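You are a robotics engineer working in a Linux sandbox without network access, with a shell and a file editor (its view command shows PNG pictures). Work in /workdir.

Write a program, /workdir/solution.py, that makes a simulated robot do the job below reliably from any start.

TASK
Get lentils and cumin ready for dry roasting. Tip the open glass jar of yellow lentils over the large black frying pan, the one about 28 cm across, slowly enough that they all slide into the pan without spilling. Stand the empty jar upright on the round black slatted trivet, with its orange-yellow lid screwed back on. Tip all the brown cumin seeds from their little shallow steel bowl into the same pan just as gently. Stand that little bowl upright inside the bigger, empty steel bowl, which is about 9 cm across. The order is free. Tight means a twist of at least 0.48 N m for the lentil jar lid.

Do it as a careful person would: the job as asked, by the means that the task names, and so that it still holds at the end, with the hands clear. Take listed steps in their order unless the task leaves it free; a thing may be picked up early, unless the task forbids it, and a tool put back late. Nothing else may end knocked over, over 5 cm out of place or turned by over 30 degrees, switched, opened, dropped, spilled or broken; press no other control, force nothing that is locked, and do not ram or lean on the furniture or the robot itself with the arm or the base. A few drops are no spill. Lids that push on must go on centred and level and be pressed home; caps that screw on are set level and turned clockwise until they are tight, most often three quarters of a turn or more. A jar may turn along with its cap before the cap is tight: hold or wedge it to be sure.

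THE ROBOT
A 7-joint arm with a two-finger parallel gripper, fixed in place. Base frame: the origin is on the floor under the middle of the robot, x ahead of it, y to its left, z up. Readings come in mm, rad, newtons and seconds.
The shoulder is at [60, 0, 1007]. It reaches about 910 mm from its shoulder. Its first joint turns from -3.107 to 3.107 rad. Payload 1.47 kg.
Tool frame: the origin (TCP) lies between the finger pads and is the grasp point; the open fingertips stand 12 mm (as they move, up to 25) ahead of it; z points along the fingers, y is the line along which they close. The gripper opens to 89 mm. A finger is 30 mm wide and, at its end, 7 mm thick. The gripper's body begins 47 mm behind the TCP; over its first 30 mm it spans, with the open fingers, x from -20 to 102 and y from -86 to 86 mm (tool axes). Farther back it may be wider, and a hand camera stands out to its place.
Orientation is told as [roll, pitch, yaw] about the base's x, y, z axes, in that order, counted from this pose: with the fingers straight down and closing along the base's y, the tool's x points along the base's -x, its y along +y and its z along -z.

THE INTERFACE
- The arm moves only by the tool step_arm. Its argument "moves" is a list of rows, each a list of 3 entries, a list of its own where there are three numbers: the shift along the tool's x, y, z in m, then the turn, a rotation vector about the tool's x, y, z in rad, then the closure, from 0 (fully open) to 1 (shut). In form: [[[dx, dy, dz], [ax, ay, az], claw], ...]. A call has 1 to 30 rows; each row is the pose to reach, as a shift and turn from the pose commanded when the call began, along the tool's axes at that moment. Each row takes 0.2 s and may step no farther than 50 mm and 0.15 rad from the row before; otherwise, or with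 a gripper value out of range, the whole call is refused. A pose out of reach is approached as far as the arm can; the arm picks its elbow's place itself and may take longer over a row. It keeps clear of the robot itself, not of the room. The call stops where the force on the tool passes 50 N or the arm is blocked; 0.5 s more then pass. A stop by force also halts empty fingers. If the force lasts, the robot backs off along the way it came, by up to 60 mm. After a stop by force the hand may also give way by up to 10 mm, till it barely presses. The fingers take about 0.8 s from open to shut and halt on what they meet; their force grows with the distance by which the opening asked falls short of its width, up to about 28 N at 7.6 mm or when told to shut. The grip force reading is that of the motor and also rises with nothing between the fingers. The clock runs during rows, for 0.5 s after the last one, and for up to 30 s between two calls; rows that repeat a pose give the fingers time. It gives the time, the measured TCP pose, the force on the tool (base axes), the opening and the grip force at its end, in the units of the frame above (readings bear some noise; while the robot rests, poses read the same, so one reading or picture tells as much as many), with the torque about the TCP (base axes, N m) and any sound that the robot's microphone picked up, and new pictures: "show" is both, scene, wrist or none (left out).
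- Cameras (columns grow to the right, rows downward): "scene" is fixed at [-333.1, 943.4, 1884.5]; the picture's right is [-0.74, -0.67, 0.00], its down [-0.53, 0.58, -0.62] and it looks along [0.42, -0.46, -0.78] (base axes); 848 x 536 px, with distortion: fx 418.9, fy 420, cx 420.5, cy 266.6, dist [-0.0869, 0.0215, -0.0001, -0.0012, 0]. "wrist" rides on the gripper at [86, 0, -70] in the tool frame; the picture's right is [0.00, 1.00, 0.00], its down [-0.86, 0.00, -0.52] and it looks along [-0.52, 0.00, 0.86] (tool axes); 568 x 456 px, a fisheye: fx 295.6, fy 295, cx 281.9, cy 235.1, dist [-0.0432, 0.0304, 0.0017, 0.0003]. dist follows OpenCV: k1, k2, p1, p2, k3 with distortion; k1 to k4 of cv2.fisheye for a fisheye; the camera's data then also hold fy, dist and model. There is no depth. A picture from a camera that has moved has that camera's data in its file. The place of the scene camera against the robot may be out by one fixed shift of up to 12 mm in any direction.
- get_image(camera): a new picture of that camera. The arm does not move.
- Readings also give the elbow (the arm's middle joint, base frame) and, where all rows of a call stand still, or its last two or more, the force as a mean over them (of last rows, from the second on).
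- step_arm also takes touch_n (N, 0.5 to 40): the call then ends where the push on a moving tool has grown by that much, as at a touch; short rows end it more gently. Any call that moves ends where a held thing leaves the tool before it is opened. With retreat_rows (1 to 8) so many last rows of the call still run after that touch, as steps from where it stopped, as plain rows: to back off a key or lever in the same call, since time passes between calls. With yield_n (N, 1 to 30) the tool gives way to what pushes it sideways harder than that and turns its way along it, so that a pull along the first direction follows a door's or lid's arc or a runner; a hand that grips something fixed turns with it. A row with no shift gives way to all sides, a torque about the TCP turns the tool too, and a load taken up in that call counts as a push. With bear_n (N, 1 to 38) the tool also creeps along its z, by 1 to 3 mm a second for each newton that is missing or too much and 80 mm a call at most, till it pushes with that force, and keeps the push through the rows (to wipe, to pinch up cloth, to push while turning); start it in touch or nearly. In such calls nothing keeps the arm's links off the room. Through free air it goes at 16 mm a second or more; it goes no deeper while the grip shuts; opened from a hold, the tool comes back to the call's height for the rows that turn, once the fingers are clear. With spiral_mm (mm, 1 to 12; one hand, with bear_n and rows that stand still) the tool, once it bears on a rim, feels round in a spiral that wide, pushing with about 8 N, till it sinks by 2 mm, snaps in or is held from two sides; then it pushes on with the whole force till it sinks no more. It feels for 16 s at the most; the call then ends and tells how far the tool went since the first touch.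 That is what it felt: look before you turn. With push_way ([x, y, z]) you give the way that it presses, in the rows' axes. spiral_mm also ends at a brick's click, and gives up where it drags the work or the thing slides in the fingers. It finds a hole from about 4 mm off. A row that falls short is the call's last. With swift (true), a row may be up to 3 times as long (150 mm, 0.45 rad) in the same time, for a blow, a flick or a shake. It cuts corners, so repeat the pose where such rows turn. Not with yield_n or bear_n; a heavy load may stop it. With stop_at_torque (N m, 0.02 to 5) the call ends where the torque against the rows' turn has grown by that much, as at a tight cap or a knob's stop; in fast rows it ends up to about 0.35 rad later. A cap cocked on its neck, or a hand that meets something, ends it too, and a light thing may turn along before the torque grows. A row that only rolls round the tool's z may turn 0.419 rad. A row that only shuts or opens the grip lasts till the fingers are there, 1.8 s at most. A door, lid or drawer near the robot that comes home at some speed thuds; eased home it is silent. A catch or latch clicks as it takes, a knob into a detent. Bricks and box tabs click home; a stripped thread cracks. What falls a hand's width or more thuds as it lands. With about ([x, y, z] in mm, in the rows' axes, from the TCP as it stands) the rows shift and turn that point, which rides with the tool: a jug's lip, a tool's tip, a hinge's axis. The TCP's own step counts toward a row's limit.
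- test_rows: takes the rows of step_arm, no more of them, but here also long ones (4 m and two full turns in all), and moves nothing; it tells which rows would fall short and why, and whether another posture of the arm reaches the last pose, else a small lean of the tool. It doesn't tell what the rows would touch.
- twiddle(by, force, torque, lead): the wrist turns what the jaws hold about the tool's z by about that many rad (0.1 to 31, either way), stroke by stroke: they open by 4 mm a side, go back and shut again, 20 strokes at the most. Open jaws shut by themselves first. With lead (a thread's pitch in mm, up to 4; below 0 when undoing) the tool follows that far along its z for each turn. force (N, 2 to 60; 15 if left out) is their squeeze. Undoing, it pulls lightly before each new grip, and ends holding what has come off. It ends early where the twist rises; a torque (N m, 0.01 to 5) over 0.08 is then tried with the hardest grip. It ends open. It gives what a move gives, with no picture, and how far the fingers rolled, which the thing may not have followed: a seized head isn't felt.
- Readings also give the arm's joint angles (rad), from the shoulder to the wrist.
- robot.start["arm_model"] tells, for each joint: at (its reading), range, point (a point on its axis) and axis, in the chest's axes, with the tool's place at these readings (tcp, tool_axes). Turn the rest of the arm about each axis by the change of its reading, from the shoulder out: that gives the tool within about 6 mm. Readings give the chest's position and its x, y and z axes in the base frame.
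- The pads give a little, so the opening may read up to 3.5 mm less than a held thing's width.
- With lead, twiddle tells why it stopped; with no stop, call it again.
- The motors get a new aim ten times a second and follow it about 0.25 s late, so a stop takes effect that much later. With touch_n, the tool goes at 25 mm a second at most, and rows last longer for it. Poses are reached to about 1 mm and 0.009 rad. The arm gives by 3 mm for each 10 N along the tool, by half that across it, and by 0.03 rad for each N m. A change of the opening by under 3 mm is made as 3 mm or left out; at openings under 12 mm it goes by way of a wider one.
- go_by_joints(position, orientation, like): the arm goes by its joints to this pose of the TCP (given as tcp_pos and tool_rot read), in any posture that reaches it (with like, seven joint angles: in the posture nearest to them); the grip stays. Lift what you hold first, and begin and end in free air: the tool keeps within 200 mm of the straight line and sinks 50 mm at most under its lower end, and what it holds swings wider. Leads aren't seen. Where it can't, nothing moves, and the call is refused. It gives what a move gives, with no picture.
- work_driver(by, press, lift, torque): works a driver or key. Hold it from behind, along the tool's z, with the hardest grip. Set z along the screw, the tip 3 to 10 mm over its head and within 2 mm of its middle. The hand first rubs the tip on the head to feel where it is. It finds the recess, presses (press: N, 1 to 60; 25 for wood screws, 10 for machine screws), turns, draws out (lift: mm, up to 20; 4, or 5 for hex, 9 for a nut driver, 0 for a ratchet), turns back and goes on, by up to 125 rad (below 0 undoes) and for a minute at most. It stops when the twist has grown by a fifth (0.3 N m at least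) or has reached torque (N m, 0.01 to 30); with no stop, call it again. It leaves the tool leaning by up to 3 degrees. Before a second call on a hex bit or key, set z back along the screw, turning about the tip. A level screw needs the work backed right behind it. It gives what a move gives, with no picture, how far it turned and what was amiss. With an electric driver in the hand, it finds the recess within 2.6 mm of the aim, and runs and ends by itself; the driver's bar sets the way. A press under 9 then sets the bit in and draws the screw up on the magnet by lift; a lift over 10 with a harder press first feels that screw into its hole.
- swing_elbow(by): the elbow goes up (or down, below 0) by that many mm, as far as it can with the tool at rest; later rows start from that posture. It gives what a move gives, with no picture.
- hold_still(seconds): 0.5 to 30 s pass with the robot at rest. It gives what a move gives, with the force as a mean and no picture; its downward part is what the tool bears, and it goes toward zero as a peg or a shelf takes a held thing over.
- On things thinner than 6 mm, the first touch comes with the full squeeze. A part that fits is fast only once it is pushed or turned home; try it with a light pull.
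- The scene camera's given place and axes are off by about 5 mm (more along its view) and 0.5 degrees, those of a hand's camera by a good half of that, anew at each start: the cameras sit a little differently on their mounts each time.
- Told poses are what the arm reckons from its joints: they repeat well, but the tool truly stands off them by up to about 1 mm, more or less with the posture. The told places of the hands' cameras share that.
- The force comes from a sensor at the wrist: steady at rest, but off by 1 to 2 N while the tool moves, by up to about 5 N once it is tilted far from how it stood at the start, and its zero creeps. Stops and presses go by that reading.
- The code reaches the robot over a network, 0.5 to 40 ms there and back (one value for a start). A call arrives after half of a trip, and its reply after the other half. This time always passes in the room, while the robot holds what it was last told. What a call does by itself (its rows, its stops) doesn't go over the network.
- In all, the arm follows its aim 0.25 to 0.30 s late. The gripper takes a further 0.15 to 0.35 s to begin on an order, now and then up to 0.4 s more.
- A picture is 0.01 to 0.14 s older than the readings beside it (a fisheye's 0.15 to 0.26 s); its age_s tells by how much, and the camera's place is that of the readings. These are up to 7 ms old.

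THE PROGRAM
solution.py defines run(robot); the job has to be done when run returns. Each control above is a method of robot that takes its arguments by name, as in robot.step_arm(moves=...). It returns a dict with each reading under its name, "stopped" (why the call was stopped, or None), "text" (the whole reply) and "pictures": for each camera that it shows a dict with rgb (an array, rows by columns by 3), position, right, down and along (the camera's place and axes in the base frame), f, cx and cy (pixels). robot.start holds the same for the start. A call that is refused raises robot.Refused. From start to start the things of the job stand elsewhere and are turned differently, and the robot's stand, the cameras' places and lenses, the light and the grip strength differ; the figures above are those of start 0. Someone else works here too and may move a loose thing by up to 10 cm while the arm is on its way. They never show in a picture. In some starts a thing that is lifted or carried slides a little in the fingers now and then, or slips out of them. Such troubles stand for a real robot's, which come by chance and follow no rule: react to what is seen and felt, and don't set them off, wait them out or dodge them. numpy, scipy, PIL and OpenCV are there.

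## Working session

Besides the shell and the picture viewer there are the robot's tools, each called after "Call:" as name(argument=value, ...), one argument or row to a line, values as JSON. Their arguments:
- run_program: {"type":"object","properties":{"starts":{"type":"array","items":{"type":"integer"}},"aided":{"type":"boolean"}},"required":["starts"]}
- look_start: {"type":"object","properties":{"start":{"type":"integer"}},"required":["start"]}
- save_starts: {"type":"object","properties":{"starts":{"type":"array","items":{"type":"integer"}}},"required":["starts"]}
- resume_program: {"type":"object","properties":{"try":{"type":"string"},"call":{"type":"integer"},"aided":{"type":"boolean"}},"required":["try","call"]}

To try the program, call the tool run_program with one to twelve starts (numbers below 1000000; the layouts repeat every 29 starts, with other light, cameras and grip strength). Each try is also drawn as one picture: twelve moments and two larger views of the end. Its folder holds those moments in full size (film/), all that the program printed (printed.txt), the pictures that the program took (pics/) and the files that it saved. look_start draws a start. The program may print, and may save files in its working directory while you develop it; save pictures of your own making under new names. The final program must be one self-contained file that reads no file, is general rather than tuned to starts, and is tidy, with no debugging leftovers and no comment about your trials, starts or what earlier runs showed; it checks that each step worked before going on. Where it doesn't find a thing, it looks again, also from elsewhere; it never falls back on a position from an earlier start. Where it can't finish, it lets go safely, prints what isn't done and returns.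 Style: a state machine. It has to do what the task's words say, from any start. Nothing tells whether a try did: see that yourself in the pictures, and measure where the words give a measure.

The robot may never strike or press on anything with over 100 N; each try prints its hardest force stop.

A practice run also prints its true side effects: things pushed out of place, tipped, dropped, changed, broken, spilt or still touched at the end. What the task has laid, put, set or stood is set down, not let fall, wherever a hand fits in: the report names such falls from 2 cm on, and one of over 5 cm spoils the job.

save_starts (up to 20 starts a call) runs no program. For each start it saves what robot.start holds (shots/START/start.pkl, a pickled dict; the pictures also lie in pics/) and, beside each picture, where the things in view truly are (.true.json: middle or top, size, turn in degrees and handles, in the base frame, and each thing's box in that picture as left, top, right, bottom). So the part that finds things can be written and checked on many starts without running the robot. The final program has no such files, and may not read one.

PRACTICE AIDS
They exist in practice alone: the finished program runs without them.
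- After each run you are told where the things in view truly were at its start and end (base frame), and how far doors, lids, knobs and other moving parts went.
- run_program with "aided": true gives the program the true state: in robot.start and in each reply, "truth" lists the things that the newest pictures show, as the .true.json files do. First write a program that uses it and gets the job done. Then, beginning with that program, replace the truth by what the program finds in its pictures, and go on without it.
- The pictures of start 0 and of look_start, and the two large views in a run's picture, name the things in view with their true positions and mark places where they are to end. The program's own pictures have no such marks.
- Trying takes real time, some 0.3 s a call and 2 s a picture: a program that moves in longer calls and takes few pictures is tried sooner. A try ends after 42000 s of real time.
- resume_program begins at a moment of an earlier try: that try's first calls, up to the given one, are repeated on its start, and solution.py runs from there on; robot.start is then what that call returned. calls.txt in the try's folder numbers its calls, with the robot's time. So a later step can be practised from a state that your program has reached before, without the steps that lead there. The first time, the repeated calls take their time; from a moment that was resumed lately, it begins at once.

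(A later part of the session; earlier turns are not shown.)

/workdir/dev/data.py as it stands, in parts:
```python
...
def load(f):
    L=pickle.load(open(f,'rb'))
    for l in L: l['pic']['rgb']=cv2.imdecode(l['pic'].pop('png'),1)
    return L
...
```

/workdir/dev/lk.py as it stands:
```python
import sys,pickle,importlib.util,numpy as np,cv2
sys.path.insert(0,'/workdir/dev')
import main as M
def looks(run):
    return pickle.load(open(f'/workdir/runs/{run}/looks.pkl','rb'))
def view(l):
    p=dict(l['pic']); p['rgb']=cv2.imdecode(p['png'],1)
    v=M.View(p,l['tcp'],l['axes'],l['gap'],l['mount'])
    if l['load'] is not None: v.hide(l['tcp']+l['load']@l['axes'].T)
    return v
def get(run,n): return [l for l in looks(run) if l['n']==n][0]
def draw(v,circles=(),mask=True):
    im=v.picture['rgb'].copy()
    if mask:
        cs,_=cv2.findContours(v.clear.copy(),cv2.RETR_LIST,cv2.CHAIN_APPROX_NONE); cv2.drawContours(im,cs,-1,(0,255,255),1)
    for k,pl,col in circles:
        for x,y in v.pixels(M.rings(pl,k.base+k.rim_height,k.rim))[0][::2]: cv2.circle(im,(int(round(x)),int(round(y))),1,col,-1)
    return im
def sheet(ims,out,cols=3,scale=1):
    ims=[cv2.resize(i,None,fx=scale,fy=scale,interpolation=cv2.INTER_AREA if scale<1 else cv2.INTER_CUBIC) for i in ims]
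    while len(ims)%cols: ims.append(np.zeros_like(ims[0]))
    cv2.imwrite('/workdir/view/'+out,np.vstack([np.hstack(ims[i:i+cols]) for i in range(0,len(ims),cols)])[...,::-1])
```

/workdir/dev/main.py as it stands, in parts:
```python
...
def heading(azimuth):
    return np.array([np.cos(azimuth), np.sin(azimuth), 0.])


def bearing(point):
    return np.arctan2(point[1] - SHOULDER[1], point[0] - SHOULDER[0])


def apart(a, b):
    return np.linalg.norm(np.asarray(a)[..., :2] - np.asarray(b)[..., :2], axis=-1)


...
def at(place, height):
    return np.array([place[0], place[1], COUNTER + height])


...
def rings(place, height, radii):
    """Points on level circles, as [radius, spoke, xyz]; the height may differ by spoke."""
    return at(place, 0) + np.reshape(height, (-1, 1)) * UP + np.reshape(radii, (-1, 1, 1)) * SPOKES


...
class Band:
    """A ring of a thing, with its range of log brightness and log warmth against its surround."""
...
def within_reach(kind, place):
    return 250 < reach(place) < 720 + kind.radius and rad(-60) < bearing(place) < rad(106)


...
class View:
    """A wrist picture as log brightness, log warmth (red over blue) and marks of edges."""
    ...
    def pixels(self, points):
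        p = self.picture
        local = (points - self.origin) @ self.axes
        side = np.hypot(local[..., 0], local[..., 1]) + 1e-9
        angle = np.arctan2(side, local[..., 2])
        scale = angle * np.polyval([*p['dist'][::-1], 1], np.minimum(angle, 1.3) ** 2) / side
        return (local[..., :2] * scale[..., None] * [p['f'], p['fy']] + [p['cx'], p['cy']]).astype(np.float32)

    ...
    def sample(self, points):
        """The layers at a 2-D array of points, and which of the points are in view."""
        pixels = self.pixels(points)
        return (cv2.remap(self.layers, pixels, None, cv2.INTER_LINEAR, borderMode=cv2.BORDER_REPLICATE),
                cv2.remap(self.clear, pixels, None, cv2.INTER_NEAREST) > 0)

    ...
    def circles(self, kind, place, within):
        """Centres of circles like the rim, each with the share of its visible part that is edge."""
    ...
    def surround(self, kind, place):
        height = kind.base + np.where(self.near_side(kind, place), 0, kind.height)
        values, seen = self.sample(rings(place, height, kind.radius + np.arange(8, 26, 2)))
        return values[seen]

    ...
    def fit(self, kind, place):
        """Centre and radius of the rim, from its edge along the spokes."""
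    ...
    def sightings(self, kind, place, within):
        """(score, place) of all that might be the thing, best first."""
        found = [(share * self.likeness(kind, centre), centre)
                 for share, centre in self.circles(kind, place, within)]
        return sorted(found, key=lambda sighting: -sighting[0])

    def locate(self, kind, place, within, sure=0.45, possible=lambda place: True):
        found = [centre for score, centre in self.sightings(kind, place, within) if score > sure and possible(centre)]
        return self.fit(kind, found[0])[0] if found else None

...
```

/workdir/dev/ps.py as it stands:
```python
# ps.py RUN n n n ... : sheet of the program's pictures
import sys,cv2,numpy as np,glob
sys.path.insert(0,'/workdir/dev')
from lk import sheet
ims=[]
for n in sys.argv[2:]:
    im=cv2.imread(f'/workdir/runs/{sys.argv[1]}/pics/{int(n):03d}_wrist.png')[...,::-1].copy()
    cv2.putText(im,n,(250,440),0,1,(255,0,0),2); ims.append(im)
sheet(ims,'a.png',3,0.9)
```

```bash
cd /workdir && cat dev/e15.py dev/e16.py | cut -c1-200; ls runs | head -30 | tr '\n' ' '; for d in runs/0[01]*; do if grep -q "pinch" $d/printed.txt 2>/dev/null; then echo $d; cut -c1-220 $d/printed.txt | head -50; fi; done
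```

```text
def run(robot):
    TRUTH.clear()
    a=Arm(robot); T=truth(a.reply)
    c=np.array(T['lentil jar']['centre']); az=bearing(c); print('r',reach(c))
    a.unfold(Pose(polar(az,430,1220),az)); a.rep('home')
    lean=rad(72)
    a.go(Pose(polar(az,520,1170),az,lean)); a.rep('flat')
    for off in (45,-45):
        g=Pose(at(c,76),az+rad(off),lean); pre=g.shifted(-75*heading(g.az))
        a.go(pre.shifted(UP*130),arc=True); a.rep('above')
        a.go(pre,hold=2,touch_n=8,show='both'); a.rep('pre'); truth(a.reply); print(T['lentil jar']['centre'])
        a.go(pre.shifted(UP*130)); a.rep('above')
        pn=T['frying pan']; pc=np.array(pn['centre'])-88*heading(rad(pn['yaw']))
        a.go(Pose(at(pc,200),bearing(pc),lean),arc=True); a.rep('pan')
        a.go(Pose(polar(az,520,1170),az,lean),arc=True); a.rep('flat')
def run(robot):
    TRUTH.clear()
    a=Arm(robot); T=truth(a.reply); L=[]
    def snap(tag,pose,show='wrist',arc=True):
        a.go(pose,mm=45,angle=0.13,arc=arc,hold=2,show=show); truth(a.reply)
        for cam,p in a.reply['pictures'].items():
            p=dict(p); p['png']=cv2.imencode('.png',p.pop('rgb'))[1]
            L.append(dict(tag=tag,cam=cam,pic=p,tcp=a.position,axes=a.axes,gap=a.gap,truth={k:dict(v) for k,v in T.items()},seen=[x['name'] for x in a.reply['truth']],t=a.reply['time_s']))
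    def over(c,h):
        az=bearing(c); return Pose(at(c,h-104)-38*heading(az),az,rad(31))
    def where(n):
        c=np.array(T[n]['centre'])
        return c-88*heading(rad(T[n]['yaw'])) if n=='frying pan' else c
    first={k:v['centre'] for k,v in T.items()}
    az=np.clip(bearing(a.position),rad(-35),rad(100))
    a.unfold(Pose(polar(az,400,1220),az))
    for az in (95,55,15,-25):
        snap('survey',over(polar(rad(az),500,0),420),show="both" if az==-25 else 'wrist')
    snap('trivet',over(where('trivet'),300))
    snap('lentil jar',over(where('lentil jar'),270))
    c=where('lentil jar'); az=bearing(c)
    if reach(c)>440:
        snap('jar pre',Pose(at(c,76+85)-30*heading(az),az,rad(72)))
        a.go(a.pose.shifted(UP*30))
    snap('lentil jar lid',over(where('lentil jar lid'),270))
    c=where('lentil jar lid'); az=bearing(c)
    for roll,h in ((-120,160),(0,160),(120,160)):
        snap('lid cal',Pose(at(c,h),az,0,rad(roll)))
    snap('cumin bowl',over(where('cumin bowl'),270))
    snap('steel serving bowl',over(where('steel serving bowl'),270))
    snap('frying pan',over(where('frying pan'),350))
    a.go(Pose(polar(a.pose.az+.5,330,1250),a.pose.az+.5),arc=True)
    for k,v in first.items():
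        if np.linalg.norm(np.array(T[k]['centre'])-v)>3: print('MOVED',k,v,T[k]['centre'])
    pickle.dump(L,open('looks.pkl','wb'))
003_start0 004_start0 005_start0 006_start0 007_start0 008_start0 009_start0 010_start0 011_start0 012_start0 013_start0 014_start0 015_start0 016_start0 017_start0 018_start0 019_start19 020_start1 020_start2 021_start116 021_start117 021_start118 021_start119 021_start120 021_start121 021_start122 021_start123 021_start124 021_start125 021_start126 runs/018_start0
at t 121.5 [360.1 454.8 952.7] err [-0.1  0.1 -0.1] [ 0.005  0.001 -0.   ] F [-0.6, -0.4, -0.01] T [0.06, -0.09, 0.01] gap 26.0 0.1 q [0.79, 0.26, 0.22, 1.76, -0.06, 1.12, -0.01]
      cumin bowl [336.0, 469.0, 926.0] yaw -135.0 tilt 0 {'foot_top_z': [915.0, 937.0]}
pinch t 122.6 [360.1 454.8 952.7] err [-0.8  0.5  1.6] [ 0.006  0.005 -0.   ] F [-0.84, -0.61, 1.31] T [0.12, 0.09, 0.04] gap 8.3 27.7 q [0.79, 0.26, 0.22, 1.75, -0.05, 1.13, -0.01]
      cumin bowl [338.0, 468.0, 926.0] yaw -136.0 tilt 2 {'foot_top_z': [914.0, 938.0]}
lift t 125.6 [ 360.1  454.8 1012.7] err [-0.   0.3 -0.7] [ 0.005  0.002 -0.   ] F [-0.24, -0.4, -0.26] T [0.08, -0.02, 0.01] gap 7.5 27.7 q [0.79, 0.23, 0.23, 1.63, -0.05, 1.28, -0.02]
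      cumin bowl [339.0, 467.0, 980.0] yaw -135.0 tilt 10 {'foot_top_z': [963.0, 998.0]}
off [-21.1315122   12.20106048 -32.7       ] [ -0.20213725 -24.40011937  32.7       ]
above t 127.7 [ 210.9  383.3 1012.7] err [-0.1  0.5 -1.2] [0.002 0.006 0.001] F [-0.56, -0.42, -0.32] T [0.05, -0.01, 0.02] gap 7.5 28.1 q [0.85, -0.23, 0.31, 2.14, 0.08, 1.22, -0.12]
      cumin bowl [188.0, 392.0, 980.0] yaw -123.0 tilt 10 {'foot_top_z': [963.0, 997.0]}
      steel serving bowl [191.0, 390.0, 935.0] yaw 42.0 tilt 0 {'foot_top_z': [915.0, 955.0]}
in t 129.7 [210.9 383.3 981. ] err [-0.1  0.7 -1.3] [ 0.007 -0.002  0.001] F [-0.51, -0.46, -0.5] T [0.05, -0.11, 0.01] gap 7.3 28.0 q [0.85, -0.22, 0.32, 2.22, 0.08, 1.12, -0.12]
      cumin bowl [188.0, 392.0, 948.0] yaw -123.0 tilt 10 {'foot_top_z': [931.0, 966.0]}
      steel serving bowl [191.0, 390.0, 935.0] yaw 42.0 tilt 0 {'foot_top_z': [915.0, 955.0]}
z60 t 131.3 [210.9 383.3 975. ] err [ 0.1  0.4 -0.6] [ 0.007 -0.002  0.001] F [-0.43, -0.41, -0.11] T [0.05, -0.08, 0.01] gap 7.3 28.0 q [0.85, -0.21, 0.32, 2.23, 0.08, 1.1, -0.11]
      cumin bowl [188.0, 392.0, 943.0] yaw -123.0 tilt 10 {'foot_top_z': [925.0, 960.0]}
      steel serving bowl [191.0, 390.0, 935.0] yaw 42.0 tilt 0 {'foot_top_z': [915.0, 955.0]}
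z55 t 132.8 [210.9 383.3 970. ] err [ 0.2  0.4 -0.9] [ 0.007 -0.002  0.001] F [-0.44, -0.4, -0.06] T [0.04, -0.07, 0.02] gap 7.3 27.7 q [0.85, -0.2, 0.33, 2.24, 0.08, 1.09, -0.11]
      cumin bowl [188.0, 392.0, 938.0] yaw -123.0 tilt 10 {'foot_top_z': [920.0, 955.0]}
      steel serving bowl [191.0, 390.0, 935.0] yaw 42.0 tilt 0 {'foot_top_z': [915.0, 955.0]}
z50 t 134.4 [210.9 383.3 965. ] err [-0.   0.7 -0.3] [ 0.007 -0.     0.001] F [-0.22, -0.49, 1.49] T [0.02, 0.04, 0.01] gap 7.3 27.9 q [0.85, -0.2, 0.33, 2.25, 0.08, 1.07, -0.11]
      cumin bowl [188.0, 392.0, 933.0] yaw -123.0 tilt 10 {'foot_top_z': [916.0, 951.0]}
      steel serving bowl [191.0, 390.0, 935.0] yaw 42.0 tilt 0 {'foot_top_z': [915.0, 955.0]}
z46 t 135.7 [210.9 383.3 961. ] err [-0.1  0.9  3.2] [0.01  0.002 0.002] F [-1.18, -1.8, 6.64] T [0.04, 0.12, 0.03] gap 7.5 27.9 q [0.85, -0.2, 0.33, 2.25, 0.08, 1.07, -0.12]
      cumin bowl [188.0, 392.0, 933.0] yaw -123.0 tilt 9 {'foot_top_z': [916.0, 950.0]}
      steel serving bowl [191.0, 390.0, 935.0] yaw 42.0 tilt 0 {'foot_top_z': [915.0, 955.0]}
rel t 137.7 [210.9 383.3 961. ] err [-0.2  0.6  3.1] [0.009 0.004 0.001] F [-0.5, -0.28, 0.07] T [0.03, -0.04, 0.0] gap 11.7 0.0 q [0.85, -0.2, 0.32, 2.26, 0.08, 1.07, -0.12]
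      cumin bowl [188.0, 392.0, 930.0] yaw -123.0 tilt 0 {'foot_top_z': [919.0, 941.0]}
      steel serving bowl [193.0, 390.0, 935.0] yaw 42.0 tilt 0 {'foot_top_z': [915.0, 955.0]}
lift t 141.4 [ 210.9  383.3 1041. ] err [-0.2 -0.2 -0.9] [0.009 0.004 0.001] F [-0.29, -0.31, 0.03] T [0.05, -0.04, 0.0] gap 11.7 0.0 q [0.84, -0.25, 0.31, 2.08, 0.09, 1.29, -0.13]
      cumin bowl [188.0, 392.0, 930.0] yaw -123.0 tilt 0 {'foot_top_z': [919.0, 941.0]}
      steel serving bowl [193.0, 390.0, 935.0] yaw 42.0 tilt 0 {'foot_top_z': [915.0, 955.0]}
```

```bash
cd /workdir && grep -l -i "spread\|inside" runs/0[012]*/printed.txt runs/0[012]*/solution.py dev/*.py | head -20; grep -n "BOWL_INSIDE =" runs/0[23]*/solution.py dev/main_v1.py | sed 's/_start[0-9]*//' | sort -u | cut -c1-160; tail -30 runs/018_start0/printed.txt | cut -c1-200
```

```text
runs/023_start0/solution.py
runs/024_start0/solution.py
runs/025_start0/solution.py
runs/026_start0/solution.py
runs/027_start1/solution.py
runs/027_start2/solution.py
runs/027_start3/solution.py
runs/027_start4/solution.py
runs/027_start5/solution.py
runs/027_start6/solution.py
runs/028_start0/solution.py
runs/029_start0/solution.py
dev/main.py
dev/main_v1.py
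dev/sight.py
dev/t3.py
dev/x4.py
runs/035/solution.py:479:BOWL_INSIDE = Grip(35, 13, (36, 44), holding=40)    # fingers spread in it leave room for the steel bowl
runs/036/solution.py:485:BOWL_INSIDE = Grip(35, 13, (36, 44), holding=40)    # fingers spread in it leave room for the steel bowl
runs/037/solution.py:478:BOWL_INSIDE = Grip(35, 13, (36, 44), holding=40)    # fingers spread in it leave room for the steel bowl
runs/038/solution.py:478:BOWL_INSIDE = Grip(35, 13, (36, 44), holding=40)    # fingers spread in it leave room for the steel bowl
runs/039/solution.py:478:BOWL_INSIDE = Grip(35, 13, (36, 44), holding=40)    # fingers spread in it leave room for the steel bowl
      cumin bowl [336.0, 469.0, 926.0] yaw -135.0 tilt 0 {'foot_top_z': [915.0, 937.0]}
pinch t 122.6 [360.1 454.8 952.7] err [-0.8  0.5  1.6] [ 0.006  0.005 -0.   ] F [-0.84, -0.61, 1.31] T [0.12, 0.09, 0.04] gap 8.3 27.7 q [0.79, 0.26, 0.22, 1.75, -0.05, 1.13, -0.01]
      cumin bowl [338.0, 468.0, 926.0] yaw -136.0 tilt 2 {'foot_top_z': [914.0, 938.0]}
lift t 125.6 [ 360.1  454.8 1012.7] err [-0.   0.3 -0.7] [ 0.005  0.002 -0.   ] F [-0.24, -0.4, -0.26] T [0.08, -0.02, 0.01] gap 7.5 27.7 q [0.79, 0.23, 0.23, 1.63, -0.05, 1.28, -0.02]
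      cumin bowl [339.0, 467.0, 980.0] yaw -135.0 tilt 10 {'foot_top_z': [963.0, 998.0]}
off [-21.1315122   12.20106048 -32.7       ] [ -0.20213725 -24.40011937  32.7       ]
above t 127.7 [ 210.9  383.3 1012.7] err [-0.1  0.5 -1.2] [0.002 0.006 0.001] F [-0.56, -0.42, -0.32] T [0.05, -0.01, 0.02] gap 7.5 28.1 q [0.85, -0.23, 0.31, 2.14, 0.08, 1.22, -0.12]
      cumin bowl [188.0, 392.0, 980.0] yaw -123.0 tilt 10 {'foot_top_z': [963.0, 997.0]}
      steel serving bowl [191.0, 390.0, 935.0] yaw 42.0 tilt 0 {'foot_top_z': [915.0, 955.0]}
in t 129.7 [210.9 383.3 981. ] err [-0.1  0.7 -1.3] [ 0.007 -0.002  0.001] F [-0.51, -0.46, -0.5] T [0.05, -0.11, 0.01] gap 7.3 28.0 q [0.85, -0.22, 0.32, 2.22, 0.08, 1.12, -0.12]
      cumin bowl [188.0, 392.0, 948.0] yaw -123.0 tilt 10 {'foot_top_z': [931.0, 966.0]}
      steel serving bowl [191.0, 390.0, 935.0] yaw 42.0 tilt 0 {'foot_top_z': [915.0, 955.0]}
z60 t 131.3 [210.9 383.3 975. ] err [ 0.1  0.4 -0.6] [ 0.007 -0.002  0.001] F [-0.43, -0.41, -0.11] T [0.05, -0.08, 0.01] gap 7.3 28.0 q [0.85, -0.21, 0.32, 2.23, 0.08, 1.1, -0.11]
      cumin bowl [188.0, 392.0, 943.0] yaw -123.0 tilt 10 {'foot_top_z': [925.0, 960.0]}
      steel serving bowl [191.0, 390.0, 935.0] yaw 42.0 tilt 0 {'foot_top_z': [915.0, 955.0]}
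z55 t 132.8 [210.9 383.3 970. ] err [ 0.2  0.4 -0.9] [ 0.007 -0.002  0.001] F [-0.44, -0.4, -0.06] T [0.04, -0.07, 0.02] gap 7.3 27.7 q [0.85, -0.2, 0.33, 2.24, 0.08, 1.09, -0.11]
      cumin bowl [188.0, 392.0, 938.0] yaw -123.0 tilt 10 {'foot_top_z': [920.0, 955.0]}
      steel serving bowl [191.0, 390.0, 935.0] yaw 42.0 tilt 0 {'foot_top_z': [915.0, 955.0]}
z50 t 134.4 [210.9 383.3 965. ] err [-0.   0.7 -0.3] [ 0.007 -0.     0.001] F [-0.22, -0.49, 1.49] T [0.02, 0.04, 0.01] gap 7.3 27.9 q [0.85, -0.2, 0.33, 2.25, 0.08, 1.07, -0.11]
      cumin bowl [188.0, 392.0, 933.0] yaw -123.0 tilt 10 {'foot_top_z': [916.0, 951.0]}
      steel serving bowl [191.0, 390.0, 935.0] yaw 42.0 tilt 0 {'foot_top_z': [915.0, 955.0]}
z46 t 135.7 [210.9 383.3 961. ] err [-0.1  0.9  3.2] [0.01  0.002 0.002] F [-1.18, -1.8, 6.64] T [0.04, 0.12, 0.03] gap 7.5 27.9 q [0.85, -0.2, 0.33, 2.25, 0.08, 1.07, -0.12]
      cumin bowl [188.0, 392.0, 933.0] yaw -123.0 tilt 9 {'foot_top_z': [916.0, 950.0]}
      steel serving bowl [191.0, 390.0, 935.0] yaw 42.0 tilt 0 {'foot_top_z': [915.0, 955.0]}
rel t 137.7 [210.9 383.3 961. ] err [-0.2  0.6  3.1] [0.009 0.004 0.001] F [-0.5, -0.28, 0.07] T [0.03, -0.04, 0.0] gap 11.7 0.0 q [0.85, -0.2, 0.32, 2.26, 0.08, 1.07, -0.12]
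      cumin bowl [188.0, 392.0, 930.0] yaw -123.0 tilt 0 {'foot_top_z': [919.0, 941.0]}
      steel serving bowl [193.0, 390.0, 935.0] yaw 42.0 tilt 0 {'foot_top_z': [915.0, 955.0]}
lift t 141.4 [ 210.9  383.3 1041. ] err [-0.2 -0.2 -0.9] [0.009 0.004 0.001] F [-0.29, -0.31, 0.03] T [0.05, -0.04, 0.0] gap 11.7 0.0 q [0.84, -0.25, 0.31, 2.08, 0.09, 1.29, -0.13]
      cumin bowl [188.0, 392.0, 930.0] yaw -123.0 tilt 0 {'foot_top_z': [919.0, 941.0]}
      steel serving bowl [193.0, 390.0, 935.0] yaw 42.0 tilt 0 {'foot_top_z': [915.0, 955.0]}
```

```bash
cd /workdir && cat >> dev/lk.py <<'E'
def pic(run,n,gap=89.,mount=(0,0,0)):
    import json
    p=json.load(open(f'/workdir/runs/{run}/pics/{n:03d}_wrist.json'))
    for k in ('position','right','down','along'): p[k]=np.array(p[k])
    p['rgb']=cv2.imread(f'/workdir/runs/{run}/pics/{n:03d}_wrist.png')[...,::-1].copy()
    C=np.column_stack([p['right'],p['down'],p['along']]); c,s=np.cos(np.radians(31.1)),np.sin(np.radians(31.1))
    tool=C@np.column_stack([[0,1,0],[-c,0,-s],[-s,0,c]]).T
    return M.View(p,p['position']-tool@M.CAMERA,tool,gap,np.array(mount,float))
E
python - <<'E'
import sys; sys.path.insert(0,'/workdir/dev')
from lk import *
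from dataclasses import replace
K=M.LITTLE_BOWL
ims=[]
for n in (272,275,307,309,312):
    v=pic('048_start202',n); t=np.array([252.,459.]) if n>300 else np.array([286.,468.])
    if n<300: t=v.locate(K,t,60)
    k=replace(K,alone=False)
    print(n,t,[(round(s,2),c.round(1)) for s,c in v.circles(k,t,12)],[(round(s,2),c.round(1)) for s,c in v.sightings(k,t,12)], v.fit(k,t))
    ims.append(draw(v,[(k,v.fit(k,t)[0],(0,255,0))]+[(k,c,(255,0,0)) for s,c in v.sightings(k,t,12)[:1]])[100:340,160:400])
sheet(ims,'a.png',3,2)
E
```

```text
272 [276.72537349 498.07474736] [(np.float32(0.53), array([276.9, 499.1])), (np.float32(0.5), array([283.5, 501.6])), (np.float32(0.39), array([276.9, 490. ])), (np.float32(0.39), array([271.9, 491.6]))] [(np.float32(0.53), array([276.9, 499.1])), (np.float32(0.44), array([283.5, 501.6])), (np.float32(0.12), array([276.9, 490. ])), (np.float32(0.12), array([271.9, 491.6]))] (array([276.36049116, 496.32309688]), np.float64(28.098976149982352))
275 [278.42811778 499.7737592 ] [(np.float32(0.57), array([278.4, 499.8])), (np.float32(0.31), array([273.2, 503.5]))] [(np.float32(0.57), array([278.4, 499.8])), (np.float32(0.09), array([273.2, 503.5]))] (array([278.41338294, 499.76983908]), np.float64(28.788154127318336))
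307 [252. 459.] [(np.float32(0.61), array([259.1, 464.4])), (np.float32(0.6), array([251.5, 458.5])), (np.float32(0.39), array([250.6, 450.9])), (np.float32(0.38), array([257.4, 455.1])), (np.float32(0.31), array([246.4, 468.6]))] [(np.float32(0.61), array([259.1, 464.4])), (np.float32(0.18), array([251.5, 458.5])), (np.float32(0.12), array([250.6, 450.9])), (np.float32(0.05), array([246.4, 468.6])), (np.float32(0.03), array([257.4, 455.1]))] (array([253.60268186, 457.55516363]), np.float64(26.801284820726192))
309 [252. 459.] [(np.float32(0.51), array([250.5, 456.7])), (np.float32(0.46), array([256.3, 463.3])), (np.float32(0.44), array([248.1, 448.4])), (np.float32(0.38), array([255.5, 454.2])), (np.float32(0.32), array([241.4, 457.5])), (np.float32(0.28), array([244.7, 465. ]))] [(np.float32(0.43), array([256.3, 463.3])), (np.float32(0.15), array([250.5, 456.7])), (np.float32(0.13), array([248.1, 448.4])), (np.float32(0.1), array([255.5, 454.2])), (np.float32(0.03), array([244.7, 465. ])), (np.float32(0.03), array([241.4, 457.5]))] (array([252.68199649, 461.22224917]), np.float64(28.77227592453849))
312 [252. 459.] [(np.float32(0.61), array([252., 459.])), (np.float32(0.33), array([259.5, 458.2]))] [(np.float32(0.18), array([252., 459.])), (np.float32(0.03), array([259.5, 458.2]))] (array([252.95060566, 459.91401382]), np.float64(28.36102464766042))
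```

View /workdir/view/a.png

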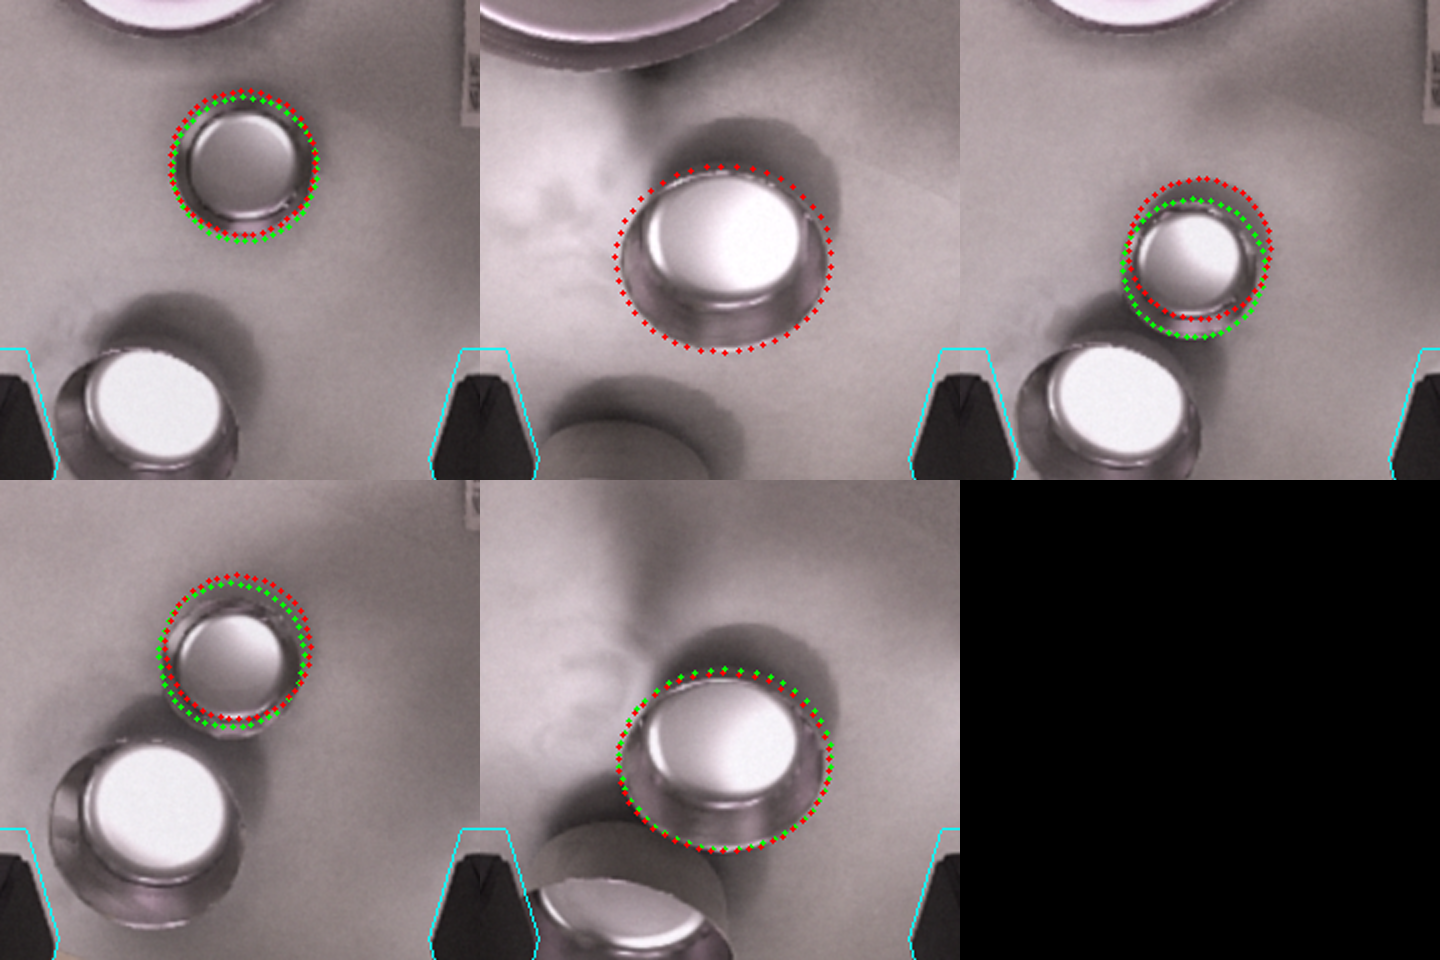

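```bash
cd /workdir && cat > dev/t8.py <<'E'
import sys,glob,pickle; sys.path.insert(0,'/workdir/dev')
from lk import *
D=[]
for d in sorted(glob.glob('/workdir/runs/03[5-7]_*/looks.pkl')+glob.glob('/workdir/runs/042_*/looks.pkl')):
    run=d.split('/')[-2]; L=looks(run)
    for i,l in enumerate(L):
        if 'cumin' not in l['truth']: continue
        c=np.array(l['truth']['cumin']['centre'],float)
        if abs(c[2]-926)>1 or l['load'] is not None: continue
        v=view(l)
        if l['tag'].startswith('nest_bowl/take/still_at'): D.append((run,l['n'],'hover',l,c))
        elif l['tag'].startswith('nest_bowl/find/inspect'): D.append((run,l['n'],'top' if M.apart(v.origin,c)<25 else 'side',l,c))
pickle.dump(D,open('/tmp/D.pkl','wb')); print(len(D))
E
python dev/t8.py; cat > dev/t9.py <<'E'
import sys,pickle; sys.path.insert(0,'/workdir/dev')
from lk import *
from dataclasses import replace
D=pickle.load(open('/tmp/D.pkl','rb'))
K=M.LITTLE_BOWL
ims=[]
for run,n,tag,l,c in D:
    if tag!='top': continue
    v=view(l); px=v.pixels(M.at(c,10)).astype(int)
    im=v.picture['rgb'][px[1]-50:px[1]+50,px[0]-50:px[0]+50].copy(); ims.append(im)
sheet(ims,'a.png',8,1.9)
for name,k in (('rim',K),('floor',replace(K,rim=25,rim_height=2,edge=(-1,0),bands=())),('floor24',replace(K,rim=24,rim_height=2,edge=(-1,0),bands=())),('floor23',replace(K,rim=23,rim_height=2,edge=(-1,0),bands=()))):
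  for T in ('top','hover','side'):
    E=[];S=[];R=[]
    for run,n,tag,l,c in D:
        if tag!=T: continue
        v=view(l); s=v.sightings(replace(k,alone=False),c,20)
        if not s: E.append(99); S.append(0); continue
        p,r=v.fit(k,s[0][1]); E.append(M.apart(p,c)); S.append(s[0][0]); R.append(r)
    print(name,T,len(E),'err',np.sort(E)[[len(E)//2,-4,-3,-2,-1]].round(1),'score',np.sort(S)[[0,1,2,3,len(S)//2]].round(2),'r',np.median(R).round(1))
E
python dev/t9.py
```

```text
197
rim top 64 err [2.1 3.6 3.9 3.9 4. ] score [0.52 0.55 0.56 0.56 0.64] r 29.3
rim hover 64 err [1.4 2.8 2.8 2.9 3.8] score [0.35 0.44 0.52 0.61 0.78] r 30.3
rim side 69 err [ 3.1 18.6 19.2 19.7 20.2] score [0.16 0.17 0.2  0.2  0.46] r 29.7
floor top 64 err [1.6 2.6 2.6 2.7 3. ] score [0.68 0.71 0.72 0.72 0.78] r 25.0
floor hover 64 err [2.8 4.3 4.4 4.7 5.1] score [0.67 0.73 0.74 0.75 0.78] r 24.8
floor side 69 err [ 1.8  3.8  3.8  3.9 14. ] score [0.55 0.56 0.57 0.59 0.7 ] r 25.3
floor24 top 64 err [1.6 2.6 2.6 2.7 2.9] score [0.7  0.71 0.72 0.72 0.75] r 25.0
floor24 hover 64 err [2.5 3.9 4.2 4.4 4.5] score [0.62 0.69 0.7  0.71 0.76] r 24.7
floor24 side 69 err [1.9 3.8 3.9 4.  4.6] score [0.52 0.53 0.53 0.54 0.68] r 25.3
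floor23 top 64 err [1.7 2.6 2.6 2.7 2.9] score [0.65 0.66 0.66 0.67 0.7 ] r 25.0
floor23 hover 64 err [2.2 3.8 4.2 4.5 4.6] score [0.62 0.71 0.72 0.72 0.76] r 24.7
floor23 side 69 err [1.9 3.8 3.8 3.8 4.8] score [0.48 0.5  0.54 0.56 0.66] r 25.3
```

View /workdir/view/a.png

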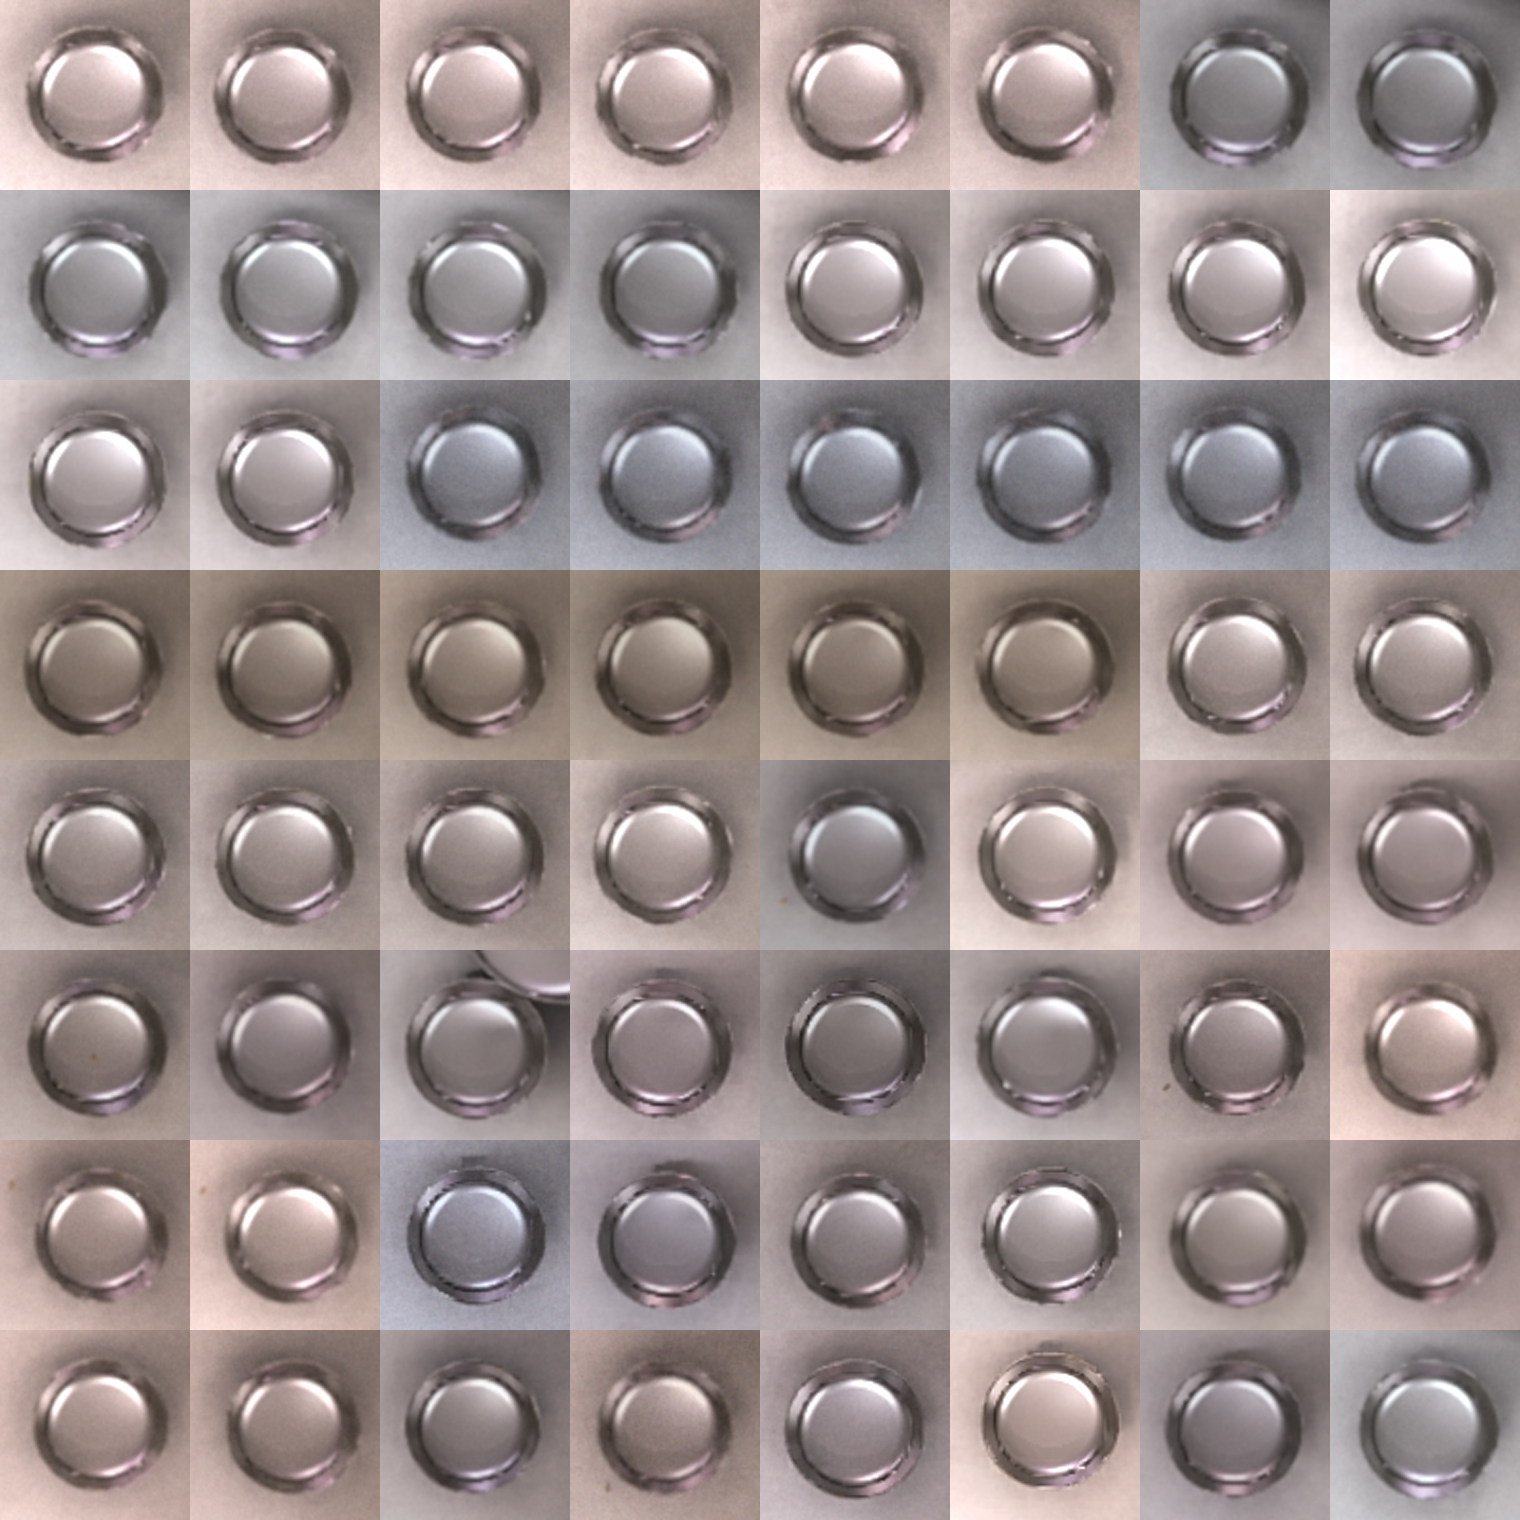

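```bash
cd /workdir && cat > dev/t9.py <<'E'
import sys,pickle,glob; sys.path.insert(0,'/workdir/dev')
from lk import *
from dataclasses import replace
D=pickle.load(open('/tmp/D.pkl','rb'))
K=M.LITTLE_BOWL
V=[(run,n,tag,view(l),c) for run,n,tag,l,c in D]
for h in (2,4,6):
  k=replace(K,rim=24.5,rim_height=h,edge=(-1,0),bands=())
  for T in ('top','hover','side'):
    E=[]
    for run,n,tag,v,c in V:
        if tag!=T: continue
        s=v.sightings(replace(k,alone=False),c,20); p,r=v.fit(k,s[0][1]); d=p-c[:2]; b=M.bearing(c); E.append([d@M.heading(b)[:2],d@M.heading(b+np.pi/2)[:2]])
    E=np.array(E); print(h,T,E.mean(0).round(1),E.std(0).round(1),np.hypot(*E.T).max().round(1))
k=replace(K,rim=24.5,rim_height=4,edge=(-1,0),bands=())
for band in ((22,25,28.5),(12,25.5,27.5),(8,25.5,28),(4,26,29),(4,3,20),(22,31.5,34)):
  for T in ('top','hover','side'):
    C=[]
    for run,n,tag,v,c in V:
        if tag!=T: continue
        p=v.sightings(replace(k,alone=False),c,20)[0][1]
        val,seen=v.sample(M.rings(p,band[0],np.linspace(*band[1:],6))); C.append((np.median(val[seen],0)-np.median(v.surround(k,p),0))[:2])
    C=np.array(C); print(band,T,np.percentile(C[:,0],[0,50,100]).round(2),np.percentile(C[:,1],[0,50,100]).round(2))
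E
python dev/t9.py
```

```text
2 top [-0.8  0.5] [0.9 1.1] 2.9
2 hover [-0.4  0. ] [2.6 1.1] 5.1
2 side [ 0.1 -1.1] [1.4 1.3] 4.5
4 top [-0.8  0.5] [0.9 1.1] 2.9
4 hover [-0.2  0.1] [2.5 1.1] 4.8
4 side [-0.2 -0.4] [1.4 1.8] 14.2
6 top [-0.8  0.5] [0.9 1.1] 2.9
6 hover [0.5 0.1] [2.3 1.1] 5.8
6 side [-0.8  0.5] [1.4 1.5] 10.8
(22, 25, 28.5) top [-0.64 -0.55 -0.43] [0.01 0.02 0.04]
(22, 25, 28.5) hover [-0.48 -0.34 -0.17] [-0.02  0.01  0.05]
(22, 25, 28.5) side [-0.5  -0.17  0.01] [-0.    0.    0.02]
(12, 25.5, 27.5) top [-0.69 -0.57 -0.47] [0.01 0.02 0.04]
(12, 25.5, 27.5) hover [-0.57 -0.43 -0.25] [-0.01  0.02  0.06]
(12, 25.5, 27.5) side [-0.55 -0.34 -0.16] [0.   0.01 0.02]
(8, 25.5, 28) top [-0.68 -0.56 -0.45] [0.01 0.02 0.04]
(8, 25.5, 28) hover [-0.58 -0.46 -0.31] [-0.01  0.02  0.06]
(8, 25.5, 28) side [-0.55 -0.42 -0.28] [0.01 0.01 0.03]
(4, 26, 29) top [-0.67 -0.56 -0.44] [0.01 0.02 0.04]
(4, 26, 29) hover [-0.61 -0.5  -0.41] [-0.    0.02  0.05]
(4, 26, 29) side [-0.56 -0.46 -0.36] [0.01 0.01 0.03]
(4, 3, 20) top [-0.28 -0.12 -0.04] [-0.02 -0.    0.02]
(4, 3, 20) hover [0.11 0.28 0.46] [-0.16 -0.07  0.01]
(4, 3, 20) side [-0.21  0.04  0.32] [-0.07 -0.    0.02]
(22, 31.5, 34) top [-0.18 -0.14 -0.11] [-0.01  0.    0.01]
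(22, 31.5, 34) hover [-0.19 -0.07 -0.  ] [-0.01  0.    0.01]
(22, 31.5, 34) side [-0.28 -0.13  0.03] [-0.02 -0.    0.01]
```

```bash
cd /workdir && cat > dev/t9.py <<'E'
import sys,pickle,glob; sys.path.insert(0,'/workdir/dev')
from lk import *
from dataclasses import replace
D=pickle.load(open('/tmp/D.pkl','rb'))
K=M.LITTLE_BOWL
V=[(run,n,tag,view(l),c) for run,n,tag,l,c in D]
k=replace(K,rim=24.5,rim_height=3,edge=(-1,0),bands=(M.Band(4,(26,29),(-9,-0.3),M.NEUTRAL),M.Band(4,(3,20),(-0.35,9),M.NEUTRAL)))
ims=[];E=[]
for run,n,tag,v,c in V:
    if tag!='hover': continue
    s=v.sightings(replace(k,alone=False),c,20); p,r=v.fit(k,s[0][1]); b=M.heading(M.bearing(c))[:2]
    E.append(((s[0][1]-c[:2])@b,(p-c[:2])@b))
    if len(ims)<12 and len(E)%5==0: ims.append(draw(v,[(k,p,(0,255,0)),(k,s[0][1],(255,0,0))])[150:300,205:355])
print(np.array(E).round(1).T)
sheet(ims,'a.png',4,2.4)
# false hits in other views
F=[]
for d in sorted(glob.glob('/workdir/runs/036_*/looks.pkl')+glob.glob('/workdir/runs/042_*/looks.pkl')):
    run=d.split('/')[-2]
    for l in looks(run):
        if l['tag'].startswith('survey/sweep') or l['tag'].startswith('nest_bowl/find/insp'):
            v=view(l); c=l['truth'].get('cumin',{}).get('centre',[0,0,0])
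            for s,p in v.sightings(k,v.origin,380 if 'sweep' in l['tag'] else 135)[:3]:
                if M.within_reach(k,p) and (M.apart(p,c)>25 or 'sweep' in l['tag']): F.append((round(float(s),2),run,l['n'],p.round(),round(M.apart(p,c))))
F.sort(key=lambda f:-f[0])
for f in F[:12]: print(f)
for T in ('top','hover','side'):
    print(T,np.sort([max([s for s,p in v.sightings(replace(k,alone=T!='hover'),c,20)]) for run,n,tag,v,c in V if tag==T])[[0,1,2,3,30]].round(2))
for n in (307,309,312): v=pic('048_start202',n); print([(round(s,2),p.round(1)) for s,p in v.sightings(replace(k,alone=n<312),np.array([252,459.]),135 if n<312 else 12)[:3]])
E
python dev/t9.py
```

```text
[[-1.6 -2.1 -1.6 -2.3 -1.1 -0.6  0.6 -3.4 -0.1 -0.7  0.6  0.6 -3.6 -3.6
  -3.8 -3.8 -4.6 -4.5  3.5 -1.9 -2.7  1.1  2.5 -2.7 -4.1 -4.8 -4.1 -3.3
  -4.7 -4.  -2.2 -2.8 -2.9 -2.9 -3.5 -2.2 -3.3  0.4  0.   1.4  1.1 -1.9
  -3.8  0.1  0.8  1.2 -3.2  0.3 -2.9  0.8 -0.5 -0.9 -2.2  0.4  2.3 -2.
  -2.3 -3.5 -2.8 -1.9 -0.9  2.8  0.2  0. ]
 [-1.6 -2.1 -1.6 -2.  -0.9 -0.6  2.3 -3.3  1.6  1.   1.3 -2.   1.1 -3.2
  -3.8 -3.6 -4.3 -3.8  4.1 -1.7 -2.4  2.6  3.8 -2.4 -3.8 -4.6 -1.1  2.2
  -4.  -3.6 -2.  -2.9 -3.  -2.3 -3.  -2.  -2.8  2.5  2.3  2.   3.2 -1.7
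   0.6  1.4  2.5  1.  -3.   2.  -2.4  2.7  1.5  0.8 -1.8  2.7  4.1  3.2
  -1.9 -3.3 -2.8 -1.6  1.3  4.8  1.7  2.2]]
(0.39, '036_start14', 3, array([251., 455.]), 198)
(0.34, '036_start11', 9, array([ 57., 345.]), 537)
(0.3, '036_start14', 9, array([374., -96.]), 566)
(0.29, '036_start14', 192, array([227., 452.]), 204)
(0.28, '042_start19', 5, array([402., -56.]), 207)
(0.28, '042_start19', 9, array([-39., 347.]), 646)
(0.24, '036_start14', 3, array([235., 634.]), 273)
(0.23, '042_start24', 9, array([373., -96.]), 556)
(0.21, '036_start8', 9, array([371., -97.]), 662)
(0.2, '042_start16', 9, array([271., 425.]), 132)
(0.2, '042_start20', 216, array([202., 500.]), 161)
(0.19, '036_start11', 7, array([382., 623.]), 494)
top [0.7  0.72 0.72 0.72 0.77]
hover [0.67 0.74 0.74 0.74 0.79]
side [0.54 0.56 0.56 0.57 0.7 ]
[(np.float32(0.67), array([250.8, 456.9])), (np.float32(0.57), array([253.5, 462.4])), (np.float32(0.27), array([248.1, 446.9]))]
[(np.float32(0.69), array([250.3, 456.4])), (np.float32(0.16), array([243.1, 451. ])), (np.float32(0.12), array([255.6, 468.9]))]
[(np.float32(0.65), array([252.6, 462. ])), (np.float32(0.6), array([250.1, 456.5])), (np.float32(0.22), array([261.2, 458.3]))]
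```

View /workdir/view/a.png

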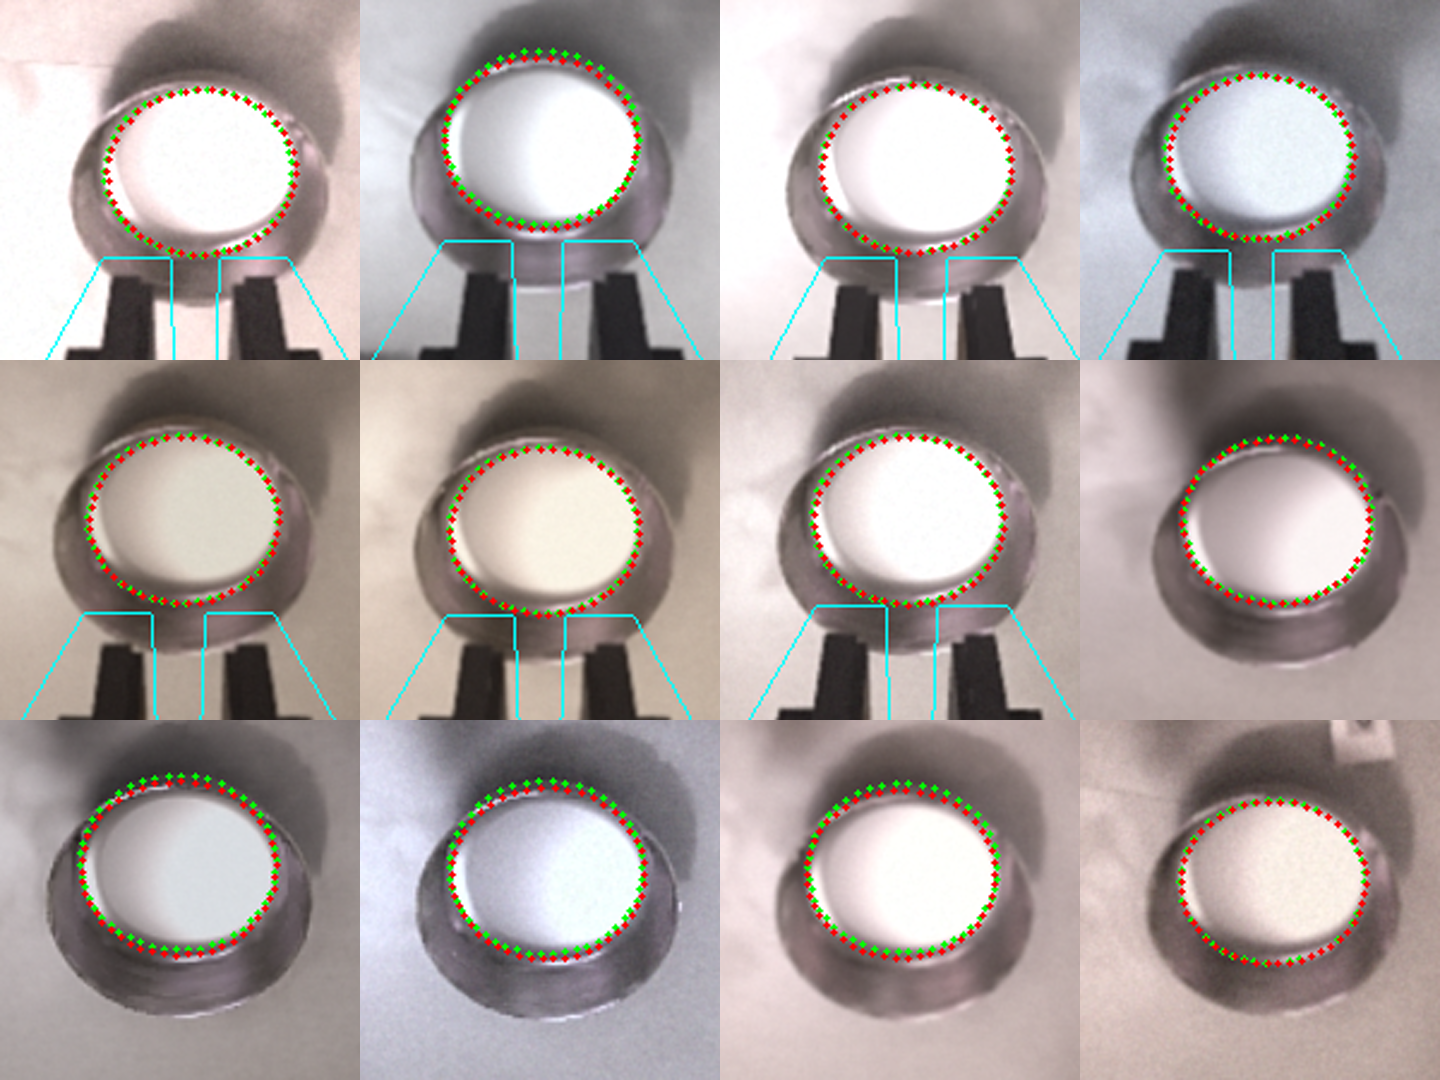

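```bash
cd /workdir && python dev/ps.py 048_start204 236 246 248 268 270 272 274 299 302; sed -n 195,232p runs/048_start204/calls.txt | tr '\n' ';' | sed 's/ s step_arm//g; s/ s get_image/ IMG/g'
```

```text
195 379.9 s go_by_joints;196 381.3;197 383.2;198 383.2 IMG;199 384.7;200 388.0;201 389.9;202 391.1;203 393.7;204 400.3;205 401.7;206 404.4;207 404.4 IMG;208 405.7;209 405.7 IMG;210 407.7;211 412.1;212 418.6;213 425.2;214 428.4;215 433.9;216 436.4;217 443.2;218 444.9;219 450.2;220 451.3;221 452.9;222 456.1;223 457.2;224 458.4;225 460.4 s go_by_joints;226 461.8;227 461.8 IMG;228 463.2;229 463.3 IMG;230 465.7;231 465.7 IMG;232 468.2;
```

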